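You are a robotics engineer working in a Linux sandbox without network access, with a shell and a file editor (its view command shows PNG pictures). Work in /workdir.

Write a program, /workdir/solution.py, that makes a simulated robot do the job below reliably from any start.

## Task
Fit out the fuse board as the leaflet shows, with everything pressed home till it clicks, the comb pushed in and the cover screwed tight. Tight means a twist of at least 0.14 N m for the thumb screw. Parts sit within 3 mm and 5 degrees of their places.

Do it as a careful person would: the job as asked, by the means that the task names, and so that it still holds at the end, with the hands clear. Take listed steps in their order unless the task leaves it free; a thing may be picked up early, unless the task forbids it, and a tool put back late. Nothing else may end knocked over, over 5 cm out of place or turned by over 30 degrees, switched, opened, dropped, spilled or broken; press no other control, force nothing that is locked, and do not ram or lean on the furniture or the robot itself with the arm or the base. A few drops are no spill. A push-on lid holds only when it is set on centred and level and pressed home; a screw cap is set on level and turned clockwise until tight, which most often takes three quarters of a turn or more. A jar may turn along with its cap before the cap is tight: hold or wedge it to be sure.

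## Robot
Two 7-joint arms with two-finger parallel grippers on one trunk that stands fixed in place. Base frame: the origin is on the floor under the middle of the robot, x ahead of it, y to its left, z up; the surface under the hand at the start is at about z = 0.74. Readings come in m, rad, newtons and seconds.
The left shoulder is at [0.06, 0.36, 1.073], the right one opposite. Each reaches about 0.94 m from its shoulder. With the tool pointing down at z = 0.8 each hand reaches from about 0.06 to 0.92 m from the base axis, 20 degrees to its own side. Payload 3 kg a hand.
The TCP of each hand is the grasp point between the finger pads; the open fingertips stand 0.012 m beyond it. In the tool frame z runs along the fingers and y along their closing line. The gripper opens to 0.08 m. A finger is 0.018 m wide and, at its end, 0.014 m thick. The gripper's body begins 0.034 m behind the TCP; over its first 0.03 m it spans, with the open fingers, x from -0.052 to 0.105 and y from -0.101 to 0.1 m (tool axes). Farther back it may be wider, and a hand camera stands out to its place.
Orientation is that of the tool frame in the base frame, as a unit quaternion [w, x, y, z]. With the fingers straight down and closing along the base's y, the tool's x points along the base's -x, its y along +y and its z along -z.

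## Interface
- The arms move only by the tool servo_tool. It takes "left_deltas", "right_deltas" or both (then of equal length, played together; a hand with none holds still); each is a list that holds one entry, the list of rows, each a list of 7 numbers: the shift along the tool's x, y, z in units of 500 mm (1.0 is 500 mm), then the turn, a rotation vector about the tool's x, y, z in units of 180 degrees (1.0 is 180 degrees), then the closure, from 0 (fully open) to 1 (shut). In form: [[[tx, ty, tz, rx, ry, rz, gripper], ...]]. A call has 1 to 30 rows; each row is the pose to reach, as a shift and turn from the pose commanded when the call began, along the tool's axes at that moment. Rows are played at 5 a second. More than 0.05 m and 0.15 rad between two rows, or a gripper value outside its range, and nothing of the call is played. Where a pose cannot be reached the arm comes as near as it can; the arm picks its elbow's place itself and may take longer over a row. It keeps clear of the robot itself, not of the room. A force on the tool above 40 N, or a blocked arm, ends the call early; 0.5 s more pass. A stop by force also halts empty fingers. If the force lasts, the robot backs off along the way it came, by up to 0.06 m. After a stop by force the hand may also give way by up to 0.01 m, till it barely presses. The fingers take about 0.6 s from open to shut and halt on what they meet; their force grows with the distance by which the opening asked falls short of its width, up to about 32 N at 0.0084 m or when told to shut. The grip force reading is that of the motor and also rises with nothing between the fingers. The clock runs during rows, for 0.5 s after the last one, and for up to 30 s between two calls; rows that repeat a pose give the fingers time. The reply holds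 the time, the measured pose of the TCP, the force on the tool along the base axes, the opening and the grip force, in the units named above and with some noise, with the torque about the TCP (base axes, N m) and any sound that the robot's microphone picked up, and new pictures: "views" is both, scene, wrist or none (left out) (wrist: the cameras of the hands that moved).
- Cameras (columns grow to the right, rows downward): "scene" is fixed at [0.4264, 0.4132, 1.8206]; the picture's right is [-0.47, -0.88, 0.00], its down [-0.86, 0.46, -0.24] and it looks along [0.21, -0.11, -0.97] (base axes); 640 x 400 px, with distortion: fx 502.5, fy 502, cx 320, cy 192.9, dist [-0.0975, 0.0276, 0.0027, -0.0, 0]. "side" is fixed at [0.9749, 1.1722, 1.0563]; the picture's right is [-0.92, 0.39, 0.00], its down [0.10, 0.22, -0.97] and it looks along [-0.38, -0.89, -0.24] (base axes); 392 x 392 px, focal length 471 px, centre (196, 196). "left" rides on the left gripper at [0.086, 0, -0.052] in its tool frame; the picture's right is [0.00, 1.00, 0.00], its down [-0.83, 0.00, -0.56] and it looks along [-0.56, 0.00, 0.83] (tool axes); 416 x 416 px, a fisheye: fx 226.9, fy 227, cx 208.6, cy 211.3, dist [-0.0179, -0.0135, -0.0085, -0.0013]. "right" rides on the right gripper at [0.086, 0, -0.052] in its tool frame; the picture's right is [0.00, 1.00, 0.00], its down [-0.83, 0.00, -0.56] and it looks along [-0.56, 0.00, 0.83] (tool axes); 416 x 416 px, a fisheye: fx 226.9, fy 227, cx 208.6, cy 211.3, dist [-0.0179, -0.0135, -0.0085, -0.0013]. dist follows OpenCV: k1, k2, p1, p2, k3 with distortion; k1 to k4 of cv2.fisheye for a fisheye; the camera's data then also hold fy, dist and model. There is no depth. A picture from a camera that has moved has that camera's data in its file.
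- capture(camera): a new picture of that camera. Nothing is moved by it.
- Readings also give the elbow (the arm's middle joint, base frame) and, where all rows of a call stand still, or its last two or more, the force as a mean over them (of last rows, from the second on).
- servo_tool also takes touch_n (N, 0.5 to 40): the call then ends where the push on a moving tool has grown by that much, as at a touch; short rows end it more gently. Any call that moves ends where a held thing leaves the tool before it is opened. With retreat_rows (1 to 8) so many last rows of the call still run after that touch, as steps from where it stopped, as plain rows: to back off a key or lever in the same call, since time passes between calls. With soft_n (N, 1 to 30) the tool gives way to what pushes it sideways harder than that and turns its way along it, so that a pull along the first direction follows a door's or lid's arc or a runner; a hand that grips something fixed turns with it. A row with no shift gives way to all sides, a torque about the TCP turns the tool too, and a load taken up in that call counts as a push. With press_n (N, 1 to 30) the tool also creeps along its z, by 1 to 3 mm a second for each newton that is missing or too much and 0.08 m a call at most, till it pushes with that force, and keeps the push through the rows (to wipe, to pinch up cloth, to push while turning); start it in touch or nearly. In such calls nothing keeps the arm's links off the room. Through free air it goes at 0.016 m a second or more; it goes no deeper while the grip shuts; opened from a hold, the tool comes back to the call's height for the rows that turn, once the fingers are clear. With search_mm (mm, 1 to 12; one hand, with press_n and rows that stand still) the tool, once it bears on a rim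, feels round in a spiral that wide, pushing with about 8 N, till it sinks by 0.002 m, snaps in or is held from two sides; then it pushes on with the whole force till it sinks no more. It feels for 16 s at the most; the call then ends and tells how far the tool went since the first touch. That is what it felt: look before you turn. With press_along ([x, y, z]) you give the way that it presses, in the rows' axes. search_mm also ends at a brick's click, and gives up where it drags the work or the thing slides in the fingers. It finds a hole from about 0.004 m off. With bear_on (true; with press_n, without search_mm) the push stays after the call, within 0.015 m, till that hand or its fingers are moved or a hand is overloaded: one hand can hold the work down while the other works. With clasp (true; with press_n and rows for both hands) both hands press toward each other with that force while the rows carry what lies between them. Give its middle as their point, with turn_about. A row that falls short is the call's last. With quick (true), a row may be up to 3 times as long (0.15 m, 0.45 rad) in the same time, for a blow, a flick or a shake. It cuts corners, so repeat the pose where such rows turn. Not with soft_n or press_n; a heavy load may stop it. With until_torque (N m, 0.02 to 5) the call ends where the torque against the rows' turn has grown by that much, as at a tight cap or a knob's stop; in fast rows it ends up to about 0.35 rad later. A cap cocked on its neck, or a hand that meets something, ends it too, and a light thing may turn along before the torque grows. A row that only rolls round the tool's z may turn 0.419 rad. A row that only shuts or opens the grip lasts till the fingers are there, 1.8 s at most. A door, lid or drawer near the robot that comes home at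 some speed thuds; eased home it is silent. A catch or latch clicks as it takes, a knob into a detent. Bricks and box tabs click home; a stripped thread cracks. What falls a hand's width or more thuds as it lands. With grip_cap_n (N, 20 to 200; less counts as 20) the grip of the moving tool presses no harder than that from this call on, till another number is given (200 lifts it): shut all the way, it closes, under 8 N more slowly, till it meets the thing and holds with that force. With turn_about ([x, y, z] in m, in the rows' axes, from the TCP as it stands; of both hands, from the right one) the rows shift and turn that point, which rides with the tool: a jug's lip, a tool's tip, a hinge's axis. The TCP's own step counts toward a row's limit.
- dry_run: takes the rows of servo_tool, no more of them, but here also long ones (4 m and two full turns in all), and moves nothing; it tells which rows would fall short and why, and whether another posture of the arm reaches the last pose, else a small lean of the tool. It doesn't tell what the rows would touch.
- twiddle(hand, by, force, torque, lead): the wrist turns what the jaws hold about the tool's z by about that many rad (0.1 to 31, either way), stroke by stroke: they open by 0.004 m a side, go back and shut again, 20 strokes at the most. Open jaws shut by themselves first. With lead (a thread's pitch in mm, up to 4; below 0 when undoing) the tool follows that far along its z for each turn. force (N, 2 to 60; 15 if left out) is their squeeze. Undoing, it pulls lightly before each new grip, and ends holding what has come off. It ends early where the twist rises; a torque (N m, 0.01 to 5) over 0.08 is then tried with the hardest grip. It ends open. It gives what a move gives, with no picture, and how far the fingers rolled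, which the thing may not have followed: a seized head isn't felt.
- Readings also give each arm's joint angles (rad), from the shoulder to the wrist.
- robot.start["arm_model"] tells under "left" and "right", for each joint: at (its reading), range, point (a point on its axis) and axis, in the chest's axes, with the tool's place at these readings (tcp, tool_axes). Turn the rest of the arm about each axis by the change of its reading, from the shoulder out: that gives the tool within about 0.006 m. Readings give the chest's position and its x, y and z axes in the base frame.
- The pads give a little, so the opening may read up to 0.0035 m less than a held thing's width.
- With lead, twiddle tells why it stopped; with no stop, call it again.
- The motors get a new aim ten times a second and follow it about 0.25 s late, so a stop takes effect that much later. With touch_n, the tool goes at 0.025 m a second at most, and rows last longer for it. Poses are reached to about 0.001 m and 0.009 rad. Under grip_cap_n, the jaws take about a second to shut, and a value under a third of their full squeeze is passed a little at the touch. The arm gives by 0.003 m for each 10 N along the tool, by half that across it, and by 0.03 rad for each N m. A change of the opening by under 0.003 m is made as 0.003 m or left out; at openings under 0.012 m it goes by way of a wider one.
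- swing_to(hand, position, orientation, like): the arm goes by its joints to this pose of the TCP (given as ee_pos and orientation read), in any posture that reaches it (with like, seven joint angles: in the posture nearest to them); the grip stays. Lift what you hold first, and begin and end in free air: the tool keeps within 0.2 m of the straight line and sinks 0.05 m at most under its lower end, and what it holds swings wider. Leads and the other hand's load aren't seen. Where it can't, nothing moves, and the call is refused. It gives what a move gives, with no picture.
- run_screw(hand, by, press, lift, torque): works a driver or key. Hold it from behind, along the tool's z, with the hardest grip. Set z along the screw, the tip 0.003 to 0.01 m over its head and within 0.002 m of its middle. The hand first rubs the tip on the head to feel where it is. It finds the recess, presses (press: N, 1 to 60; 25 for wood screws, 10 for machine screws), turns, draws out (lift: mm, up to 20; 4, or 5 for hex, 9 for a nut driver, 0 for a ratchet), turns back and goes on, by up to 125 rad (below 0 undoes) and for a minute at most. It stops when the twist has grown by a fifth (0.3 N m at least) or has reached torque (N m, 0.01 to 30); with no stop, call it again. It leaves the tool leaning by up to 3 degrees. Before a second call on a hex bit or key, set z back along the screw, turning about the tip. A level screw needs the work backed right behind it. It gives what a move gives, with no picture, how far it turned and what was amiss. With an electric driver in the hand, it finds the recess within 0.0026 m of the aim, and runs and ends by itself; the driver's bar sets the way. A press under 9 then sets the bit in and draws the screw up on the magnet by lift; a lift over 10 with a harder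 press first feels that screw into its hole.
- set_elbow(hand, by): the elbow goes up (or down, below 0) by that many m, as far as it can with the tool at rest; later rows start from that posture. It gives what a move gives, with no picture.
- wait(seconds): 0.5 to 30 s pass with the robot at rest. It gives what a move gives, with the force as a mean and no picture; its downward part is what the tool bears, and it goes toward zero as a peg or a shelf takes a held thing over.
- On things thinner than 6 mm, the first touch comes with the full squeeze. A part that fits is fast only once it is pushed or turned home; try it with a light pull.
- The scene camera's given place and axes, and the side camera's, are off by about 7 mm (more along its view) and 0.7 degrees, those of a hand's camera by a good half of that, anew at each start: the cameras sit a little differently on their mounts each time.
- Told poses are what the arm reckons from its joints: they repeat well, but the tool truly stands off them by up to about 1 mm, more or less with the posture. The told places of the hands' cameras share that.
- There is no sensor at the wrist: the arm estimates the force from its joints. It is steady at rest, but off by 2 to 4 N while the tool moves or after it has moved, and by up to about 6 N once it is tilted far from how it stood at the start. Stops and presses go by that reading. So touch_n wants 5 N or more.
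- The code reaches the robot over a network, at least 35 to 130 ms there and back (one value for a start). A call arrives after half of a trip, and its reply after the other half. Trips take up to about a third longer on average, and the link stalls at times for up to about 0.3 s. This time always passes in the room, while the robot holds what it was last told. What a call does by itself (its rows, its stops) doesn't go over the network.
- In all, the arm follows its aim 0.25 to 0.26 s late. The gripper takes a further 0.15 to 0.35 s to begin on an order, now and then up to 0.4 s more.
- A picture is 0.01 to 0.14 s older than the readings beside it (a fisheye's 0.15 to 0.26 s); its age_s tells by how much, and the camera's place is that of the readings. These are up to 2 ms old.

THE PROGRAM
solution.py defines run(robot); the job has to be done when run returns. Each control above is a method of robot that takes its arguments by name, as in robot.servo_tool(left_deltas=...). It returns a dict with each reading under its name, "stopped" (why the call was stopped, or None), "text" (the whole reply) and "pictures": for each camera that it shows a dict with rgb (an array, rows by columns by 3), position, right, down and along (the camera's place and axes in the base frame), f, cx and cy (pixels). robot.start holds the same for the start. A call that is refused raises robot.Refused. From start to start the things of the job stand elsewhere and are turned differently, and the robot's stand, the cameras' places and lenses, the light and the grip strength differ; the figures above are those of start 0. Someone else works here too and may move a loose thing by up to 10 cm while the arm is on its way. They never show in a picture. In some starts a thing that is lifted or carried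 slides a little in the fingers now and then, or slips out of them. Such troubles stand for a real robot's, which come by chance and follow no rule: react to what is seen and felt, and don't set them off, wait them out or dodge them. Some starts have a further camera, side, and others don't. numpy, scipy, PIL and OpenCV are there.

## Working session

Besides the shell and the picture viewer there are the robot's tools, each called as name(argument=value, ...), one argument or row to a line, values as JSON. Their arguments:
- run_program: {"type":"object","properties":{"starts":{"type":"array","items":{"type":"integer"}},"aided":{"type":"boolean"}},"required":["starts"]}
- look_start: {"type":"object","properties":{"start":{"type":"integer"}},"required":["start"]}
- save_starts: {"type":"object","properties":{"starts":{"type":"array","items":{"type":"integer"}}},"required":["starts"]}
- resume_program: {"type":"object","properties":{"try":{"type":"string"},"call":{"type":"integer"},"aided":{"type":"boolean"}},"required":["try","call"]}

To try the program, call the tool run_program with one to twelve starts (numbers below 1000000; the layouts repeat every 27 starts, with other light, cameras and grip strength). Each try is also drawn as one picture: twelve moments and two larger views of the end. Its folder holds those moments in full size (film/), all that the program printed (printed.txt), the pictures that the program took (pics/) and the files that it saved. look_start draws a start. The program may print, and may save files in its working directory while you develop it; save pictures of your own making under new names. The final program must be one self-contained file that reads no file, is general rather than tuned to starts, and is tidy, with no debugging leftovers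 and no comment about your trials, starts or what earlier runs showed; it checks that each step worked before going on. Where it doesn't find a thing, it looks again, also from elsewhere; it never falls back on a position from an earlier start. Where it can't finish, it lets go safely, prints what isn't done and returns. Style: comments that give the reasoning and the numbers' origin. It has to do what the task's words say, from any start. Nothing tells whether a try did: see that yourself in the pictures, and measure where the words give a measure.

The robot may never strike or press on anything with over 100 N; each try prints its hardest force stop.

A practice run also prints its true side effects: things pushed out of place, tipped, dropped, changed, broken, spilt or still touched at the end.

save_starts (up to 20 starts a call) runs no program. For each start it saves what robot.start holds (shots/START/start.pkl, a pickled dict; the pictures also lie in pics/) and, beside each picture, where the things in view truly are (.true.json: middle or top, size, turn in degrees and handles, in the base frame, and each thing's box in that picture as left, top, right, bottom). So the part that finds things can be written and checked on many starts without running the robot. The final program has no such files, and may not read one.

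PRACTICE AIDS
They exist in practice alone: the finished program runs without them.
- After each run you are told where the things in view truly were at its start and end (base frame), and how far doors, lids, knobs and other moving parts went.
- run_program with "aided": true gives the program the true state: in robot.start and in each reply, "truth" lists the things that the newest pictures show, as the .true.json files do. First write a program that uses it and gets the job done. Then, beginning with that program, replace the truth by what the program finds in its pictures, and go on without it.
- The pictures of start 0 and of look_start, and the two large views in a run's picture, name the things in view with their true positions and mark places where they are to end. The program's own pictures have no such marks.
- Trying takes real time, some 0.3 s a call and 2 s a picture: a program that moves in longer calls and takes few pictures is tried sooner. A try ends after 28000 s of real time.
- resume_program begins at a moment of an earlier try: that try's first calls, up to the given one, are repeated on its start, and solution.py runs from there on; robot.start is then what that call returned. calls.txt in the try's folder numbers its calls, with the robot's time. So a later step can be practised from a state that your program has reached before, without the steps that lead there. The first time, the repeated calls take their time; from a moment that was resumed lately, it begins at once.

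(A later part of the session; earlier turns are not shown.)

```bash
cd /workdir; cat src/75_plan.py
```

```text
# --------------------------------------------------------------------------------------
# Choosing grips.
# --------------------------------------------------------------------------------------

LEANS = np.array([0, -10, 10, -20, 20, -32, 32, -45, 45, -58, 58]) * DEG
ROLLS = 0, -10, 10, -20, 20  # degrees
PLAYS = (7 * MM, 0), (4 * MM, 0.3), (2.5 * MM, 0.8)  # between an open finger and its part, with the cost
TIGHT = 1 * MM  # the hand is placed to within that
BACK = shift(z=-0.14)  # from this far back, a hand can roll without touching the other one
# Costs are in one currency: 1 is about as bad as leaning the tool by 25 degrees.
REGRIP = 4  # for setting a part down on its way, to take it another way round
BLOCKER = 5  # for first taking another part out of the way
HANDOVER = 8  # for lending a part to the right hand, to take it back another way round

# `grasp` is the tool in the part's frame, once the fingers have rolled the part by `roll`.
# `target` is the pose that it can then be brought to.
Hold = collections.namedtuple("Hold", "cost grasp width opening roll target blocker", defaults=[None] * 6)


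def lean_cost(axes):
    """For a tool with these axes: upright is best, and the fingers have to close sideways."""
    lean = np.arccos(np.clip(-axes[..., 2, 2], -1, 1))
    return np.where((lean < 60 * DEG) & (abs(axes[..., 2, 1]) < 0.6), (lean / (30 * DEG)) ** 2 + 0.5 * lean, np.inf)


def reach_cost(scene, tool):
    """For the arm's posture at this pose and on the way down to it."""
    postures = [scene.arm.posture(T) for T in (tool, scene.above(tool))]
    if any(joints is None for joints in postures):
        return np.inf
    # The forearm and the wrist, about 65 mm in radius, have to stay clear of the things too.
    elbow, wrist = scene.arm.forward(postures[0])[1][3:5]
    links = np.linspace(elbow, wrist, 8)
    near = scene.solids() if links[:, 2].min() < scene.cruise() + 0.065 else [(scene.leaflet.shape, scene.leaflet.pose)]
    if min(links[:, 2].min() - BENCH, *(s.distances(apply(inverse(T), links)).min() for s, T in near)) < 0.065:
        return np.inf
    return 4 * max(0, 0.8 - min(joints[3] for joints in postures))


class Room:
    """The room for the hand among some things. The loose ones, but for one, could be taken away.

    The hand has to stay `tight` from them, less the depth by which it may graze them from above.
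    """

    def __init__(self, things, but=None, tight=TIGHT, graze=0):
        self.least = tight - graze
        self.loose = [t for t in things if t.loose and t is not but]
        self.levels = [(Relief([(t.shape, t.pose) for t in some], gap), cost) for some, gap, cost in (
            ([t for t in things if t is not but], 3.5 * MM, 1), (things, tight, BLOCKER),
            ([t for t in things if t not in self.loose], tight, np.inf))]

    def costs(self, opening, axes, places):
        hand = hand_shape(round(opening / MM))
        costs = np.zeros(len(places))
        for relief, cost in self.levels:
            open_ = np.flatnonzero(costs > 0) if cost > BLOCKER else np.arange(len(places))
            costs[open_[relief.headroom(hand, axes, places[open_]) < self.least]] = cost
        return costs

    def cost(self, opening, tool):
        return self.costs(opening, tool[:3, :3], tool[None, :3, 3])[0]

    def blocker(self, opening, tool):
        """The loose thing that is most in the way of the hand at this pose, if any."""
        if self.cost(opening, tool) < BLOCKER:
            return None
        hand = hand_shape(round(opening / MM))
        return min(self.loose, key=lambda t: Relief([(t.shape, t.pose)], TIGHT).headroom(
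            hand, tool[:3, :3], tool[None, :3, 3])[0])


def approaches(part, T, rolls=(0,)):
    """For a part at this pose, per direction of the tool: its axes, the part's width, places with
    their costs, and the roll. Central and upright grips cost least, and one that has failed more.

    Closing fingers can roll a thin part by a few degrees, so the hand need not be square to it.
    """
    up = T[2, :3]
    for faces, side, lean in itertools.product(part.faces, SIDES, LEANS):
        axes, middle = faces.axes(-up, side, lean), shift(*faces.points.mean(0))
        lever = np.linalg.norm(np.cross(faces.points - part.shape.middle, up), axis=1)
        costs = faces.cost + faces.costs(axes, part.shape) + (lever - lever.min()) / (15 * MM)
        usable = np.isfinite(costs)
        for angle in rolls if faces.width < 25 * MM else (0,):
            roll = middle @ spin(*angle * DEG * unit(np.cross(faces.closing, up))) @ inverse(middle)
            tool = T @ roll @ pose(part.shape.middle, axes)
            cost = abs(angle) / 6 + lean_cost(tool[:3, :3])
            if usable.any() and np.isfinite(cost):
                yield axes, faces.width, faces.points[usable], costs[usable] + cost + 2 * part.failures(tool), roll


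def seats(part):
    """(cost, pose) of each way in which the part may be let go at its place."""
    return [(cost, part.place() @ entry @ twin) for cost, entry in part.entries for twin in part.twins]


def on_spot(shape, spot, turn):
    """The pose of a shape that is turned this way and touches the bench, with its middle over the spot."""
    T = pose(spot, turn[:3, :3]) @ shift(*-shape.middle)
    return shift(z=BENCH - apply(T, shape.corners)[:, 2].min()) @ T


def stopovers(scene, part, rests):
    """(cost, pose) of the part on the bare bench, in each of several (cost, turn) and on two spots:
    well clear of all things, far from the edge, easy to reach, and near where it is."""
    bench, shape, size = scene.bench, part.shape, (scene.bench.SIZE,) * 2
    free = Relief(scene.solids(part) + scene.reserved, bench.STEP).at(bench.points) == 0
    # The leaflet hides what is behind it.
    free &= apply(inverse(scene.leaflet.pose), bench.points)[:, 1] < 0
    maps = np.float32(np.dstack([ndimage.distance_transform_edt(free.reshape(size)) * bench.STEP, bench.room.reshape(size)]))
    reach = np.linalg.norm(bench.points[:, :2] - scene.arm.points[0, :2], axis=1)
    effort = 0.7 * np.maximum(abs(reach - 0.58) - 0.14, 0) + 0.06 * np.linalg.norm(bench.points - part.middle(), axis=1)
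    targets = []
    for (cost, rest), yaw in itertools.product(rests, range(0, 360, 90)):
        turn = spin(z=heading(bench.frame) + yaw * DEG) @ rest
        cells = np.rint(apply(turn, shape.skin[0] - shape.middle)[:, :2] / bench.STEP).astype(int)
        half = abs(cells).max()
        footprint = np.zeros((2 * half + 1,) * 2, np.uint8)
        footprint[tuple((cells + half).T)] = 1
        clear, room = cv2.erode(maps, footprint).reshape(-1, 2).T
        # The hand's body reaches 0.1 m to the sides.
        worth = np.where(np.minimum(clear, room) > 0, clear.clip(0, 0.1) + 2 * room.clip(0, 0.07) - effort, -np.inf)
        for extra in (0, 0.5):
            if worth.max() > -np.inf:
                spot = bench.points[worth.argmax()]
                targets.append((REGRIP + cost + extra, on_spot(shape, spot, turn)))
                worth[np.linalg.norm(bench.points - spot, axis=1) < 0.08] = -np.inf
    return targets


def anywhere(scene, part):
    """The stopovers of a part that only has to be out of the way: it may lie on any side."""
    return stopovers(scene, part, part.rests + [(3, lie) for lie in part.lies[1:]])


def plan(scene, part, targets, graze=0):
    """The best Hold to bring a part to one of several (cost, pose). If there is none, its cost is endless."""
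    if not part.keyed:
        # A round part can be gripped at any turn: one pair of its faces is set level and square to the arm.
        axis, reach = part.pose[:3, 2], part.pose[:3, 3] - scene.arm.points[0]
        across = unit(np.cross(axis, reach if abs(axis[2]) > 0.95 else UP))
        part.pose = pose(part.pose[:3, 3], np.c_[across, np.cross(axis, across), axis])
    ways = list(approaches(part, part.pose, ROLLS))
    here, there = Room(scene.known(), part, graze=graze), Room(scene.known(part), graze=graze)

    @functools.cache
    def pick(i):
        """Per place of a direction: its cost with the room around it, and the best opening."""
        axes, width, points, costs, roll = ways[i]
        T = part.pose @ roll
        if reach_cost(scene, T @ pose(points[costs.argmin()], axes)) == np.inf:
            return costs + np.inf, None
        where = T[:3, :3] @ axes, apply(T, points)
        openings = np.minimum([width + 2 * play for play, _ in PLAYS], 0.08)
        room = np.array([here.costs(opening, *where) + extra for opening, (_, extra) in zip(openings, PLAYS)])
        # On their way to the faces, the fingers may not meet anything either.
        return costs + np.maximum(room.min(0), there.costs(width + 4 * MM, *where)), openings[room.argmin(0)]

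    best = Hold(np.inf)
    extras, turns = np.array([extra for extra, _ in targets]), np.array([T[:3, :3] for _, T in targets])
    bounds = np.array([costs.min() + extras + lean_cost(turns.reshape(-1, 3, 3) @ axes) for axes, _, _, costs, _ in ways])
    for i, k in zip(*np.unravel_index(bounds.argsort(None), (len(ways), len(targets)))):
        least = bounds[i, k]
        if least >= best.cost - 0.2:
            break
        (axes, width, points, plain, roll), (costs, openings), T = ways[i], pick(i), targets[k][1]
        costs = costs + least - plain.min()
        hopeful = np.flatnonzero(costs < best.cost)
        if len(hopeful):
            costs = costs[hopeful] + there.costs(width + 2 * LET_GO, T[:3, :3] @ axes, apply(T, points[hopeful]))
            j = hopeful[costs.argmin()]
            grasp = pose(points[j], axes)
            if costs.min() < best.cost:
                cost = costs.min() + reach_cost(scene, part.pose @ roll @ grasp) + reach_cost(scene, T @ grasp)
                if cost < best.cost:
                    best = Hold(cost, grasp, width, openings[j], roll, T)
    if best.grasp is None:
        return best
    tool = part.pose @ best.roll @ best.grasp
    return best._replace(blocker=here.blocker(best.opening, tool) or there.blocker(best.width + 4 * MM, tool)
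                         or there.blocker(best.width + 2 * LET_GO, best.target @ best.grasp))


def gaps(opening, axes, places, shape, T):
    """How far a hand with these axes stays from a shape at T, at each of the places."""
    hand, there = hand_shape(round(opening / MM)), inverse(T)
    mine = apply(there, places[:, None] + hand.points[::3] @ axes.T)
    its = (apply(T, shape.points[::3]) - places[:, None]) @ axes
    return np.minimum(*(s.distances(points.reshape(-1, 3)).min(0).reshape(len(places), -1).min(1)
                        for s, points in ((shape, mine), (hand, its))))


def beside(part, ways, *others):
    """The cheapest Hold, of ways like those of `approaches`, that leaves room for the other hand
    in each of these Holds. Both hands come from above, so they point 75 to 145 degrees apart."""
    best = Hold(np.inf)
    for axes, width, points, costs in sorted(ways, key=lambda way: way[3].min()):
        if all(np.cos(146 * DEG) < axes[:, 2] @ other.grasp[:3, 2] < np.cos(74 * DEG) for other in others):
            opening = min(width + 2 * PLAYS[0][0], 0.08)
            hands = [(hand_shape(round(other.opening / MM)), other.grasp, 3 * TIGHT) for other in others]
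            for shape, T, least in hands + [(part.shape, np.eye(4), 0)]:
                points, costs = points[costs < best.cost], costs[costs < best.cost]
                if len(costs):
                    gap = gaps(opening, axes, points, shape, T) - least
                    costs = np.where(gap > 0, costs + np.maximum(0, 3 * MM - gap) / (3 * MM), np.inf)
            if len(costs) and costs.min() < best.cost:
                best = Hold(costs.min(), pose(points[costs.argmin()], axes), width, opening)
    return best


def final_ways(scene, part):
    """Like `approaches`, for the grips with which the part can be put in its place."""
    room, ways = Room(scene.known(part)), []
    for extra, T in seats(part):
        for axes, width, points, costs, _ in approaches(part, T):
            crowding = room.costs(width + 2 * LET_GO, T[:3, :3] @ axes, apply(T, points))
            if crowding.min() < BLOCKER:
                points, costs = points[crowding < BLOCKER], (costs + crowding)[crowding < BLOCKER]
                ways.append((axes, width, points, costs + extra + reach_cost(scene, T @ pose(points[costs.argmin()], axes))))
    return sorted(ways, key=lambda way: way[3].min())


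def plan_loan(scene, part, first):
    """The right hand's best Hold on a part that the left hand has in one Hold and needs in another."""
    ways = []
    for faces, side, turn in itertools.product(part.faces, SIDES, np.arange(0, 360, 22.5)):
        axes = faces.axes(np.roll(faces.closing, 1), side, turn * DEG)
        lever = np.linalg.norm(faces.points - part.shape.middle, axis=1)
        ways.append((axes, faces.width, faces.points, faces.costs(axes, part.shape) + lever / (50 * MM)))
    best, least = Hold(np.inf), beside(part, ways, first).cost
    for axes, width, points, costs in final_ways(scene, part):
        if least + costs.min() < best.cost - 0.5:
            last = Hold(costs.min(), pose(points[costs.argmin()], axes), width, min(width + 2 * PLAYS[0][0], 0.08))
            loan = beside(part, ways, first, last)
            if loan.cost + last.cost < best.cost:
                best = loan._replace(cost=loan.cost + last.cost)
    return best


def meeting(scene, left, right):
    """A pose of a part over the bench at which hands with these grasps lean toward each other."""
    points, leaflet = scene.bench.points + (scene.cruise() + 0.1 - BENCH) * UP, scene.leaflet
    # Both arms are at ease half a metre ahead. If it should fall, it has to land on the bench.
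    spot = points[np.argmax(scene.bench.margin(points).clip(-1, 0.15) - 0.5 * np.linalg.norm(points[:, :2] - (0.5, 0), axis=1)
                            + leaflet.shape.distances(apply(inverse(leaflet.pose), points))[0].clip(0, 0.22))]
    down, across = unit(left[:3, 2] + right[:3, 2]), unit(right[:3, 2] - left[:3, 2])
    level = pose(turn=[np.cross(down, across), across, -down]) @ shift(*-(left[:3, 3] + right[:3, 3]) / 2)
    relief = Relief(scene.solids(), 5 * MM)
    for tilt, yaw in itertools.product((0, 15, -15, 30, -30), (0, -25, 25)):
        T = shift(*spot) @ spin(z=yaw * DEG) @ spin(y=tilt * DEG) @ level
        if all(arm.posture(tool) is not None and relief.headroom(hand_shape(80), tool[:3, :3], tool[None, :3, 3])[0] > 5 * MM
               for arm, grasp in ((scene.arm, left), (scene.helper, right)) for tool in (T @ grasp, T @ grasp @ BACK)):
            return T
    raise NoWay("the hands cannot meet")


def grip_room(scene, part, steps):
    """For the part after each of the steps: the hand's headroom in the roomiest grip, up to 4 mm."""
    relief = Relief([(t.shape, t.pose) for t in scene.known() if not t.loose], TIGHT)
    best = np.full(len(steps), -np.inf)
    for axes, width, points, costs, roll in approaches(part, part.pose, ROLLS):
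        T = part.pose @ roll
        places = apply(T, points)
        places = places[np.argsort(costs - places[:, 2] / MM)[:3]]
        if scene.arm.posture(pose(places[0], T[:3, :3] @ axes)) is not None:
            hand, cramped = hand_shape(round(width / MM) + 8), np.flatnonzero(best < 4 * MM)
            room = relief.headroom(hand, T[:3, :3] @ axes, (steps[cramped, None] + places).reshape(-1, 3))
            best[cramped] = np.maximum(best[cramped], room.reshape(-1, len(places)).max(1))
    return np.minimum(best, 4 * MM)


def plan_drag(scene, part):
    """For a part that cannot be gripped: a pose of the shut fingers on its top, a step toward a place
    where the hand has more room, and the headroom there."""
    shape, T, hand = part.shape, part.pose, hand_shape(0)
    others, own = Relief(scene.solids(part), 0.25 * MM), Relief([(shape, T)], 0.25 * MM)
    # It may slide along what it touches, but it cannot climb.
    ways = COMPASS @ spin(z=heading(scene.box.pose))[:3, :3].T
    paths = np.arange(0, 33)[:, None] * 5 * MM * ways[:, None]
    headroom = others.headroom(shape, T[:3, :3], T[:3, 3] + paths.reshape(-1, 3)).reshape(len(ways), -1)
    free = np.minimum.accumulate(headroom, 1) > min(headroom[0, 0], 0) - 1.5 * MM
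    free &= scene.bench.margin(part.middle() + paths) > min(shape.radius, scene.bench.margin(part.middle()))
    steps = paths[free & np.isin(np.arange(33), (2, 4, 7, 11, 16, 23, 32))]
    rooms = grip_room(scene, part, steps)
    top = apply(T, shape.skin[0])
    top = top[top[:, 2] - BENCH > own.at(top) - 2.5 * MM][:80]
    # A little chance is mixed in, so that a drag that did nothing is not just repeated.
    worth = rooms - 0.02 * abs(np.linalg.norm(steps, axis=1) - 35 * MM) + scene.chance.uniform(0, MM, len(steps))
    others = Relief(scene.solids(part), TIGHT)
    for k in np.argsort(-worth)[:20]:
        for lean, yaw in itertools.product(LEANS[:9], range(0, 360, 30)):
            axes = (spin(z=heading(scene.box.pose) + yaw * DEG) @ DOWN @ spin(y=lean))[:3, :3]
            places = top - own.headroom(hand, axes, top)[:, None] * UP
            for share in np.linspace(0, 1, 7):
                places = places[others.headroom(hand, axes, places + share * steps[k]) > 2 * MM]
            if len(places):
                tool = pose(min(places, key=lambda p: np.linalg.norm((p - part.middle())[:2])), axes)
                if reach_cost(scene, tool) + reach_cost(scene, shift(*steps[k]) @ tool) < np.inf:
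                    return tool, steps[k], rooms[k]
    return None, None, -np.inf
```

```bash
cd /workdir; cat src/40_camera.py | sed -n 1,220p; cat /tmp/ed.py
```

```text
# --------------------------------------------------------------------------------------
# The hand camera.
# --------------------------------------------------------------------------------------

def tint(rgb):
    """Warmth, greenness and brightness, as logarithms: shading changes only the last."""
    red, green, blue = np.moveaxis(np.log(rgb + 10), -1, 0)
    return np.stack([red - blue, green - (red + blue) / 2, (red + green + blue) / 3], -1)


class Camera:
    """The fisheye lens, and what is learnt about the camera's seat and its colour cast."""

    def __init__(self, picture):
        self.focal = np.array([picture["f"], picture["fy"]])
        self.centre = np.array([picture["cx"], picture["cy"]])
        self.size = picture["rgb"].shape[0]
        # The lens law as a table; it is only trusted out to 62 degrees from the axis.
        self.angles = np.linspace(0, 62 * DEG, 400)
        self.radii = self.angles * (1 + sum(k * self.angles ** (2 * i + 2)
                                            for i, k in enumerate(picture["dist"])))
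        self.error = np.eye(4)
        self.gain = np.ones(3, np.float32)
        # Searching is done on a coarse grid of every second pixel.
        self.coarse = self.size // 2
        self.grid = np.dstack(np.meshgrid(*[np.arange(self.coarse) * 2.0] * 2)).reshape(-1, 2)
        self.grid_rays = self.rays(self.grid)

    def pixels(self, points):
        """Pixels of points in the camera's frame; far outside the picture for unseen ones."""
        sideways = np.hypot(points[..., 0], points[..., 1]) + 1e-12
        radius = np.interp(np.arctan2(sideways, points[..., 2]), self.angles, self.radii, right=9)
        return self.centre + self.focal * points[..., :2] * (radius / sideways)[..., None]

    def rays(self, pixels):
        flat = (pixels - self.centre) / self.focal
        radius = np.hypot(flat[..., :1], flat[..., 1:]) + 1e-12
        angle = np.interp(radius, self.radii, self.angles)
        return np.concatenate([flat / radius * np.sin(angle), np.cos(angle)], -1)


class View:
    """One picture of the hand camera. `body` is what moves with it, as (shape, pose)."""

    def __init__(self, camera, picture, body):
        self.camera, self.body = camera, body
        self.mask = self.mask_pose = None
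        self.rgb = np.asarray(picture["rgb"], np.float32)
        u, _, v = np.linalg.svd(np.transpose([picture["right"], picture["down"], picture["along"]]))
        self.told = pose(picture["position"], u @ v)

    @property
    def pose(self):
        return self.told @ self.camera.error

    def smooth(self):
        """The picture at the coarse grid's pixels, with less grain."""
        return cv2.GaussianBlur(self.rgb, (0, 0), 0.7)[::2, ::2].reshape(-1, 3)

    def match(self):
        """For each paint and coarse pixel: 1 if no paint fits it better, down to 0."""
        colour = tint(self.smooth * self.camera.gain)
        # A pixel that is washed out has lost its colour: it is white, whatever the gain.
        colour[self.smooth.min(1) > 235] = tint(RGB[PAINT["white"]])
        misfit = np.square((colour - tint(RGB)[:, None]) / SPREAD[:, None]).sum(2)
        cost = 3 * np.log1p(misfit / 6) + 0.3 * np.log(SPREAD / SPREAD[0]).sum(1)[:, None]
        # A colour that is far from every paint, like the floor's, fits none.
        return np.exp(np.minimum(cost.min(0), 2.2) - cost)

    def edginess(self):
        """For each coarse pixel: 1 on a clear edge, 0 on an even surface. Bright places have less
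        grain, so there a faint edge counts too: it is all that shows of white on white."""
        level = cv2.GaussianBlur(np.log(self.rgb * self.camera.gain + 10), (0, 0), 0.8)
        slope = np.hypot(cv2.Sobel(level, -1, 1, 0), cv2.Sobel(level, -1, 0, 1)).mean(2) / 8
        slope *= np.interp(level.min(2), np.log([100, 140]), (1, 2.2))
        return cv2.dilate(np.clip((slope - 0.015) / 0.04, 0, 1), np.ones((3, 3)))[::2, ::2].ravel()

    def sight(self):
        """How far each pixel sees before it meets the hand; 0 outside the lens's circle."""
        camera = self.camera
        if not np.array_equal(self.mask_pose, self.pose):
            body = [(shape, inverse(self.pose) @ T) for shape, T in self.body]
            depth = cast(body, np.zeros(3), camera.grid_rays)[0]
            depth[np.linalg.norm(camera.grid - camera.centre, axis=1) > 0.535 * camera.size] = 0
            depth = depth.reshape(camera.coarse, -1).astype(np.float32).repeat(2, 0).repeat(2, 1)
            self.mask, self.mask_pose = np.pad(cv2.erode(depth, np.ones((5, 5)))[3:-3, 3:-3], 3), self.pose
        return self.mask

    def find(self, points):
        """Pixels and distances of points in the camera's frame, and which ones are in sight."""
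        pixels = self.camera.pixels(points)
        whole = np.clip(pixels + 0.5, 0, self.camera.size - 1).astype(int)
        distance = np.linalg.norm(points, axis=-1)
        return pixels, distance, self.sight()[whole[..., 1], whole[..., 0]] > distance


def sample(image, pixels):
    flat = pixels.reshape(len(pixels), -1, 2).astype(np.float32)
    return cv2.remap(image, flat, None, cv2.INTER_LINEAR).reshape(*pixels.shape[:-1], -1)


# --------------------------------------------------------------------------------------
# Fitting a shape's edges to pictures.
# --------------------------------------------------------------------------------------

class Edges:
    """The edge points of a shape that one picture should show, with their expected contrast."""

    def __init__(self, view, shape, T, others):
        self.view = view
        to_camera = inverse(view.pose)
        points = apply(to_camera @ T, shape.points)
        pixels, distance, seen = view.find(points)
        step = shape.along @ (to_camera @ T)[:3, :3].T * distance[:, None] * 1e-3
        along = view.camera.pixels(points + step) - pixels
        # Edges that point at the camera have no usable direction in the picture.
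        keep = np.flatnonzero(seen & (np.linalg.norm(along, axis=1) > 0.3e-3 * view.camera.focal[0]))
        along = unit(along[keep])
        across = along[:, ::-1] * (1, -1)
        rays = view.camera.rays(pixels[keep] + across * np.array([0, -0.7, 0.7])[:, None, None])
        things = [(s, to_camera @ X) for s, X in [(shape, T), *others]]
        depth, paint, _ = (a.reshape(3, -1) for a in cast(things, np.zeros(3), rays.reshape(-1, 3)))
        shown = depth[0] > distance[keep] - 0.5 * MM
        paint = np.where(paint == NOTHING, PAINT["wood"], paint)[:, shown]
        self.points = shape.points[keep[shown]]
        self.along, self.across = along[shown], across[shown]
        # Shading changes brightness by a third or so, hence only more than that is expected.
        contrast = LOG_RGB[paint[2]] - LOG_RGB[paint[1]]
        contrast -= np.clip(contrast.mean(1, keepdims=True), -0.3, 0.3)
        self.signed = np.linalg.norm(contrast, axis=1) > 0.12
        self.contrast = unit(contrast)

    def measure(self, T, reach):
        """Per point: the offset in pixels to the picture's edge, that edge's weight, and how
        the offset changes with a shift of the point in the base frame."""
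        view = self.view
        camera_pose = view.pose
        points = apply(inverse(camera_pose) @ T, self.points)
        pixels = view.camera.pixels(points)
        steps = np.arange(-reach - 1, reach + 1.01, 0.5)
        strip = (pixels[:, None, None] + steps[:, None, None] * self.across[:, None, None]
                 + np.array([-1.2, 0, 1.2])[:, None] * self.along[:, None, None])
        profile = sample(view.rgb, strip).mean(2)
        slope = (profile[:, 2:] - profile[:, :-2]) / (0.85 * profile.mean(1, keepdims=True) + 25)
        response = np.where(self.signed[:, None], np.einsum("nsc,nc->ns", slope, self.contrast),
                            0.6 * np.linalg.norm(slope, axis=2))
        before, middle, after = response[:, :-2], response[:, 1:-1], response[:, 2:]
        peaks = np.where((middle >= before) & (middle > after), middle, 0)
        steps = steps[2:-2]
        best = np.arange(len(peaks)), (peaks * np.exp(-(steps / reach) ** 2)).argmax(1)
        bend = 2 * middle[best] - before[best] - after[best] + 1e-9
        offset = steps[best[1]] + 0.25 * np.clip((after[best] - before[best]) / bend, -1, 1)
        weight = np.clip((peaks[best] - 0.02) / 0.1, 0, 1)
        moved = view.camera.pixels(points[:, None] + 1e-5 * camera_pose[:3, :3]) - pixels[:, None]
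        return offset, weight, np.einsum("nkc,nc->nk", moved, self.across) / 1e-5


def twist_rows(points, gradient, frame):
    """Change of each offset with a small shift and turn of the points in the given frame."""
    gradient = gradient @ frame[:3, :3]
    return np.c_[gradient, np.cross(apply(inverse(frame), points), gradient)]


def robust(offset, weight, reach):
    """Weights for least squares: edges are good to about 0.8 px, and stray ones fade out."""
    return weight / (1 + (offset / (0.3 * reach)) ** 2) / 0.8 ** 2


# How far a pose may move in a fit (x, y, z in m, then turns in rad).
LYING = (0.02, 0.02, 1e-5, 1e-5, 1e-5, 0.3)
LOOSE = (0.02, 0.02, 0.02, 0.3, 0.3, 0.3)


def fit(shape, T, views, others=(), slack=LYING, frame=None, reaches=(4, 3, 2, 1.5, 1.5)):
    """The pose near T that lays the shape's edges on those of the pictures.

    `slack` holds in `frame`: the base's axes at the shape's middle, unless one is given.
    """
    frame = pose(apply(T, shape.middle)) if frame is None else frame
    prior = np.diag(1 / np.square(slack))
    start, change = T, np.zeros(6)
    for round_, reach in enumerate(reaches):
        if round_ % 2 == 0:
            edges = [e for e in (Edges(v, shape, T, others) for v in views) if len(e.points)]
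        normal, pull = prior.copy(), -prior @ change
        for e in edges:
            offset, weight, gradient = e.measure(T, reach)
            rows = twist_rows(apply(T, e.points), gradient, frame)
            weight = robust(offset, weight, reach)
            normal += rows.T @ (rows * weight[:, None])
            pull += rows.T @ (weight * offset)
        change += np.linalg.solve(normal, pull)
        T = frame @ pose(change[:3], change[3:]) @ inverse(frame) @ start
    return T


def calibrate(camera, shape, T, views, others=()):
    """Finds the camera's true seat together with the pose of a level thing seen from all sides."""
    # The task gives the seat's error as about 4 mm and 0.4 degrees, and as more along the view.
    prior = np.diag(1 / np.square([0.02, 0.02, 1e-5, 1e-5, 1e-5, 0.1] + [0.004, 0.004, 0.012] + [0.007] * 3))
    for reach in (24, 24, 20, 20, 16, 16, 12, 12, 8, 8, 6, 4, 3, 2, 2, 1.5, 1.5):
        frame = pose(T[:3, 3])
        normal = prior.copy()
        pull = -prior @ np.r_[np.zeros(6), camera.error[:3, 3], turn_of(camera.error)]
        for view in views:
            e = Edges(view, shape, T, others)
            if len(e.points):
                offset, weight, gradient = e.measure(T, reach)
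                points = apply(T, e.points)
                rows = np.c_[twist_rows(points, gradient, frame), -twist_rows(points, gradient, view.pose)]
                weight = robust(offset, weight, reach)
                normal += rows.T @ (rows * weight[:, None])
                pull += rows.T @ (weight * offset)
        change = np.linalg.solve(normal, pull)
        T = frame @ pose(change[:3], change[3:6]) @ inverse(frame) @ T
        camera.error = camera.error @ pose(change[6:9], change[9:])
    return T
def sub(p,a,b,n=1):
    s=open(p).read(); assert s.count(a)>=1,(p,a); open(p,'w').write(s.replace(a,b) if n==0 else s.replace(a,b,n))
def between(p,a,b,new):
    s=open(p).read(); i=s.index(a); j=len(s) if b is None else s.index(b,i); open(p,'w').write(s[:i]+new+s[j:])
```

```bash
cd /workdir; cat /tmp/c1.py; echo ------; cat /tmp/h1.py; echo ------; cat dev/holdlib.py; echo -----; cat dev/reg.py; echo -----; cat dev/m6.py; echo ----; cat dev/dbg.py; cat dev/mk.py
```

```text
exec(open('/workdir/dev/off.py').read())
def clutter(search,shape,T):
    busy=[np.zeros(3)]
    for L in search.nearest(shape,T):
        depth=cast([(shape,T)],L.eye,L.rays)[0]; n=L.view.camera.coarse
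        inside=(depth<np.minimum(L.sight,L.depth+2*MM))
        index,distance=L.lookup(apply(T,shape.points)); own=np.zeros((n,n),np.uint8); own.flat[index[distance<depth[index]+2*MM]]=1
        inside=cv2.erode(inside.reshape(n,n).astype(np.uint8),np.ones((3,3)))>cv2.dilate(own,np.ones((3,3)))
        busy.append(L.edges[inside.ravel()])
    return np.concatenate(busy).mean(),len(np.concatenate(busy))
for f,name in (('029_start2/review_0285','comb'),('029_start13/review_0295','comb'),('029_start17/review_0288','comb'),('029_start25/review_0302','comb'),('024_start22/review_0320','cover'),('029_start13/review_0494','cover')):
    job,V,st=job_from(f'runs/{f}.pkl'); thing=[p for p in job.parts if p.name==name][0]; shape=thing.shape
    job.look_round=lambda point:V; res={}; seek=job.seek
    def spy(search,t,point):
        r=seek(search,t,point)
        if t is thing:
            P=[search.refine(shape,r[1]@turn,LOOSE,(9,6,4,3,2,1.5)) for turn in look_alikes(shape)]
            W,M=search.worths(shape,P); seen=set()
            for T,w,m in zip(P,W,M):
                key=tuple(np.round(T[2,1:3]*3)) if name=='comb' else tuple(np.round(np.r_[T[2,2],T[0,0]]))
                if key in seen: continue
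                seen.add(key); e=search.edge_marks(shape,T)
                print(f[4:],'up',(T[2,:3]).round(1),f'w{w:.2f} m{m:.2f} gain{search.colour_gain(shape,T)[0]:.2f} s{e[0].mean():.2f} n{e.shape[1]} gap{search.gap(shape,T)*1e3:.0f} clutter%.2f/%d'%clutter(search,shape,T))
        return r
    job.seek=spy; job.review(st['point'])
------
exec(open('/workdir/dev/holdlib.py').read())
def escore(view,shape,T,known):
    e=Edges(view,shape,T,known)
    if not len(e.points): return 0,0
    o,w,g=e.measure(T,2); s=w*np.exp(-o**2)
    return s.sum(),len(s)
sel=[c for c in CASES if c['slid']]
print(len(sel))
res=[]
for c in sel[int(sys.argv[1])::2]:
    job,part,view,tool,known=load_case(c); E0=tool@job.in_hand; t0=time.time()
    found=[]
    for a,x,z in itertools.product((-30,-20,-10,0,10,20,30),(-5,0,5),(0,6)):
        T=tool@shift_mm(x,0,z)@spin(y=a*DEG)@inverse(tool)@E0
        T=fit(part.shape,T,[view],known,GRIPPED,tool,(12,9,6,4,3,2,1.5))
        s,n=escore(view,part.shape,T,known)
        found.append((s-0.3*n,s/max(n,1),n,T))
    found.sort(key=lambda f:-f[0]); b=found[0]; mv=mm(inverse(tool)@b[3]@inverse(job.in_hand))
    s,n=escore(view,part.shape,fit(part.shape,E0,[view],known,GRIPPED,tool),known)
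    print(c['id'],c['name'][:11],c['pic'][-3:],f"exp {s-.3*n:.0f} best {b[0]:.0f} e{b[1]:.2f} n{b[2]} [{mv[0]:.0f},{mv[2]:.0f},{mv[4]:.0f}] hits {sum(f[0]>0.9*b[0] for f in found)} t{time.time()-t0:.0f}")
    cv2.imwrite(f"/tmp/hs_{c['id']}.png",draw(view,[(part.shape,b[3])],known,1.5))
------
exec(open('/workdir/dev/off.py').read())
CASES=pickle.load(open('/workdir/dev/holdset.pkl','rb'))
_jobs={}
def load_case(c):
    if c['state'] not in _jobs:
        _jobs.clear(); _jobs[c['state']]=job_from(c['state'])[0]
    job=_jobs[c['state']]; part=[p for p in job.parts if p.name==c['name']][0]
    d=c['pic'].split('/pics')[0].split('/fit_')[0]
    raw=c['pic'].endswith('png')
    j=json.load(open(c['pic'][:-4]+'.json' if raw else sorted(glob.glob(d+'/pics/*_left.json'))[0]))
    im=cv2.imread(c['pic'])
    if not raw:
        im=im[::-1,::-1].copy(); a=im.astype(int); med=cv2.medianBlur(im,7).astype(int)
        dots=abs((a[...,1]-(a[...,0]+a[...,2])/2)-(med[...,1]-(med[...,0]+med[...,2])/2))>9
        im=cv2.inpaint(im,cv2.dilate(dots.astype(np.uint8),np.ones((2,2))),2,cv2.INPAINT_TELEA)
        im=cv2.resize(im,None,fx=.5,fy=.5,interpolation=cv2.INTER_AREA)
    j['rgb']=im[...,::-1]
    told=pose(j['position'],np.transpose([j['right'],j['down'],j['along']]))
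    seat=pose((0.086,0,-0.052),np.transpose([[0,1,0],[-0.829,0,-0.559],[-0.559,0,0.829]]))
    tool=told@inverse(seat)
    view=View(job.camera,j,[(hand_shape(round(c['opening']),False),tool)])
    known=job.solids(part) if raw else []
    job.arm.pose=tool; job.arm.opening=c['opening']*MM; job.held=part; job.in_hand=inverse(c['grasp'])
    return job,part,view,tool,known
-----
# regression of seek on saved reviews: reg.py half [filter]
exec(open('/workdir/dev/off.py').read())
import os
fs=[]
for d in sorted(glob.glob('/workdir/runs/02[4-9]_*')+glob.glob('/workdir/runs/03*_*')):
    if not os.path.exists(d+'/log.txt'): continue
    L=open(d+'/log.txt').read().split('\n'); seen=collections.Counter()
    for i,l in enumerate(L):
        m=re.match(r'#(\d+) seek (.*) found=(.*)',l)
        if not m or not os.path.exists(f:=f'{d}/review_{int(m[1]):04d}.pkl'): continue
        seen[m[2]]+=1
        if seen[m[2]]>2: continue
        try: old=max(eval(m[3]),key=lambda x:x[0])
        except Exception: continue
        fs.append((f,m[2],old))
if len(sys.argv)>2: fs=[x for x in fs if re.search(sys.argv[2],x[0]+' '+x[1])]
os.makedirs('/tmp/reg',exist_ok=True)
for f,name,(om,ov) in fs[int(sys.argv[1])::2]:
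    try: job,V,st=job_from(f)
    except Exception as e: print(f,'ERR',e); continue
    thing=[p for p in (job.box,*job.parts) if p.name==name][0]
    if np.ndim(thing.guess)!=2 and thing.pose is None: continue
    job.look_round=lambda point:V; res={}; seek=job.seek
    def spy(search,t,point):
        r=seek(search,t,point); res[t.name]=r+(search,); return r
    job.seek=spy; t0=time.time(); job.review(st['point'])
    if name not in res: continue
    m,T,search=res[name]; O=pose(np.array(ov[:3])*MM,np.array(ov[3:])*DEG)
    d=np.linalg.norm(apply(T,thing.shape.middle)-apply(O,thing.shape.middle))*1e3
    if isinstance(thing,Screw): a=np.arccos(np.clip(T[:3,2]@O[:3,2],-1,1))/DEG
    else: a=min(apart(T@tw,O)[1] for tw in getattr(thing,'twins',[np.eye(4)]))/DEG
    id=f.split('/')[-2].replace('_start','_')+':'+f[-7:-4]
    print('same' if d<3 and a<8 else 'DIFF',id,name.replace('blanking ','').replace('thumb ','')[:12],f'old {om:.2f} new {m:.2f} d{d:.0f} a{a:.0f} t{time.time()-t0:.0f}',flush=True)
    ims=[]
    for L in (Search(V).nearest(thing.shape,T) or Search(V).layers)[:2]:
        v=L.view; k=min(3,0.075/thing.shape.radius*1.2); n=int(416*k)
        im=draw(v,[(thing.shape,T)],job.solids(thing),k); c=n-(v.camera.pixels(apply(inverse(v.pose)@T,thing.shape.middle[None]))[0]*k).astype(int).clip(100,n-100)
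        ims.append(im[c[1]-100:c[1]+100,c[0]-100:c[0]+100])
    mont(ims,2,f'/tmp/reg/{id}.png')
-----
def setup(job):
    global STEPS; STEPS=40
    def tighten(screw): note('skip tighten')
    if SKIP: job.tighten=tighten
    seed=int(abs(np.array(job.robot.start['left_ee_pos'])@[1e4,1e5,1e6]))+SALT
    rng=np.random.default_rng(seed)
    todo=set(rng.permutation(list(GROUP))[:COUNT].tolist()); note('GROUP',sorted(todo))
    job.last=max(todo) if CUT else 99
    early={k for k in sorted(todo) if rng.uniform()<EARLY}
    arm=job.arm; follow=arm.follow; step=job.step
    def stepping(part):
        if job.parts.index(part)>job.last: raise KeyboardInterrupt
        step(part)
    job.step=stepping
    def dropping(poses,*a,**k):
        part=job.held
        if part and job.parts.index(part) in todo and len(poses)>3:
            lifting=poses[-1][2,3]-arm.pose[2,3]>0.05 and np.linalg.norm((poses[-1]-arm.pose)[:2,3])<0.16 and apart(poses[-1],arm.pose)[1]<0.01
            if lifting and job.parts.index(part) not in early: return follow(poses,*a,**k)
            todo.discard(job.parts.index(part))
            share=rng.uniform(0.5,1.1) if lifting else rng.uniform(0.15,1.3)
            way=list(poses[:int(len(poses)*min(share,1))]) or [arm.pose]
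            servo=job.robot.servo_tool
            def opening(left_deltas):
                rows=left_deltas[0]
                if len(rows)<20 or rows[-1]==rows[-2]:
                    rows=rows+[list(rows[-1])]
                    for row in rows[-3:]: row[6]=max(0,1-(arm.opening+0.012)/0.08)
                return servo(left_deltas=[rows])
            job.robot.servo_tool=opening
            try: follow(way)
            finally: del job.robot.servo_tool
            note('DROP',part.name,'lift' if lifting else 'carry',box=mm(inverse(job.box.pose)@arm.pose@job.in_hand)[:3].round())
            arm.grip(0); raise Setback('dropped')
        return follow(poses,*a,**k)
    arm.follow=dropping
SKIP=True; EARLY=0.3
GROUP=range(12,20); COUNT=6; CUT=True; SALT=0
----

# ---- development only
import pickle, time, traceback, base64, zlib, builtins
np.set_printoptions(precision=1, suppress=True, linewidth=220)
class Dbg: robot=None; truth=[]; n=0; k=0; clock=0; log=None; t0=time.time(); snaps=True; part=''
def mm(T): return np.r_[T[:3,3]*1e3, turn_of(T)/DEG].round(1)
def out(line,show=False):
    if Dbg.log is None: Dbg.log=open('log.txt','w')
    Dbg.log.write(line+'\n'); Dbg.log.flush()
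    if show: builtins.print(line)
def print(*a): Dbg.sb=getattr(Dbg,'sb',0)+1; out(f'#{Dbg.n} !! '+' '.join(map(str,a)).replace('Setback: the ','').replace('Setback: ','')[:900],a[0]=='END')
def note(*a,show=False,save=None,**k):
    out(f'#{Dbg.n} '+' '.join(map(str,a))+' '+' '.join(f'{n}={round(float(v),2) if isinstance(v,(float,np.floating)) else v}' for n,v in k.items()),show)
    if save: save_state(save,str(sum(p.home for p in save.parts)))
def snap(views,shape,T,others=(),count=1,k=2):
    for view in views[-count:]:
        im=cv2.resize(view.rgb[...,::-1].astype(np.uint8),None,fx=k,fy=k,interpolation=cv2.INTER_CUBIC)
        e=Edges(view,shape,T,others)
        if len(e.points):
            o,w,_=e.measure(T,2)
            for p,oo,ww in zip(view.camera.pixels(apply(inverse(view.pose)@T,e.points)),o,w):
                cv2.circle(im,tuple(int(x) for x in ((p+.5)*k-.5)*8),5,(0,255,0) if ww>.2 and abs(oo)<1 else (255,0,255),-1,cv2.LINE_AA,3)
        Dbg.k+=1; cv2.imwrite(f'fit_{Dbg.n:04d}_{Dbg.k:03d}.jpg',im[::-1,::-1],[cv2.IMWRITE_JPEG_QUALITY,85])
def keep(job,views,point):
    st=state_of(job); st['views']=[dict(rgb=v.rgb.astype(np.uint8),told=v.told,tool=v.body[0][1],opening=job.arm.opening) for v in views]; st['point']=point; st['truth']=Dbg.truth
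    pickle.dump(st,open(f'review_{Dbg.n:04d}.pkl','wb'))
class Spy:
    def __init__(s,robot): s.r=robot; s.start=robot.start; s.Refused=robot.Refused; Dbg.truth=robot.start.get('truth',[])
    def __getattr__(s,name):
        f=getattr(s.r,name)
        def call(**k):
            r=f(**k); Dbg.n+=1
            if r.get('pictures') and 'truth' in r: Dbg.truth=r['truth']
            if 'clock' in r:
                Dbg.clock=r['clock']
                side='right' if 'right_deltas' in k or k.get('hand')=='right' else 'left'
                extra=[l[:150] for l in r['text'].split('\n') if l and not l.startswith(('left_','right_','chest','left j','right j','clock','stops so far'))]
                extra=[l.replace('the force on the tool changed by as much as was asked','TOUCH')[:(36 if 'changed by' in l else 110)].replace('stopped in row','row').replace('(left hand)','') for l in extra]
                out(f"   {Dbg.n} {name[:5]} {side[0]} t{r['clock']:.0f} {' '.join(f'{a}={b}' for a,b in k.items() if 'deltas' not in a and a not in ('press_along','hand','soft_n'))} p{np.array(r[side+'_ee_pos'])*1e3} f{np.array(r.get(side+'_mean force',r[side+'_force']))} o{r[side+'_opening']*1e3:.1f} {extra or ''}")
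            return r
        return call
def state_of(job):
    return dict(start={k:v for k,v in job.robot.start.items() if k in ('arm_model','chest position','chest axes')},pic={k:v for k,v in job.robot.start['pictures']['left'].items() if k in ('f','fy','cx','cy','dist')},n=Dbg.n,err=job.camera.error,gain=job.camera.gain,bench=None if job.bench is None else dict(job.bench.__dict__),
      things=[(t.pose,t.guess,getattr(t,'home',None)) for t in (job.box,job.leaflet,job.rack,*job.parts)],closure=job.arm.closure,held=job.parts.index(job.held) if job.held else None,in_hand=job.in_hand,lent=job.parts.index(job.lent) if job.lent else None,in_helper=job.in_helper)
def save_state(job,name):
    pickle.dump(state_of(job),open(f'state_{name}.pkl','wb')); note('STATE',name,real=time.time()-Dbg.t0)
def load_state(job,st):
    Dbg.n=st['n']; job.camera.error=st['err']; job.camera.gain=st['gain']; job.arm.closure=st['closure']
    job.bench=Bench.__new__(Bench); job.bench.__dict__.update(st['bench'])
    for t,(T,l,h) in zip((job.box,job.leaflet,job.rack,*job.parts),st['things']):
        t.pose,t.guess=T,(l if np.ndim(l)!=1 else shift(*(l-t.shape.middle)))
        if h: t.join_box()
    if st['held'] is not None: job.held,job.in_hand=job.parts[st['held']],st['in_hand']
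def make_job(robot):
    spy=Spy(robot); st=pickle.loads(zlib.decompress(base64.b64decode(STATE))) if STATE else None
    if st: spy.start={**robot.start,**st['start'],'pictures':{'left':{**st['pic'],'rgb':np.zeros((416,416,3))}}}
    job=Job(spy)
    if st: load_state(job,st)
    return job
def run(robot):
    job=make_job(robot)
    try:
        setup(job); job.work(); job.stand_clear()
    except KeyboardInterrupt: print('END','cut OK',f'real {time.time()-Dbg.t0:.0f} setbacks',getattr(Dbg,'sb',0)); return
    except Exception: print(traceback.format_exc()[-900:].replace('\n',' | '))
    left=[p.name for p in job.parts if not p.home]
    print('END', left[:1], f'real {time.time()-Dbg.t0:.0f} setbacks',getattr(Dbg,'sb',0))
import sys,glob,base64,zlib,pickle
# mk.py main.py [run_start state]
txt=''.join(open(f).read() for f in sorted(glob.glob('src/[1-8]*.py')))+open('dev/dbg.py').read()
st=''
if len(sys.argv)>2:
    d=glob.glob(f'runs/{sys.argv[2]}*')[0]; raw=open(f'{d}/state_{sys.argv[3]}.pkl','rb').read(); st=base64.b64encode(zlib.compress(raw)).decode()
    n=pickle.loads(raw)['n']; calls=open(f'{d}/calls.txt').read().split('\n'); print(d,'state at',n,[c for c in calls if c and abs(int(c.split()[0])-n)<2])
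txt+=f'STATE={st!r}\n'+open(sys.argv[1]).read()
open('solution.py','w').write(txt); compile(txt,'s','exec')
```

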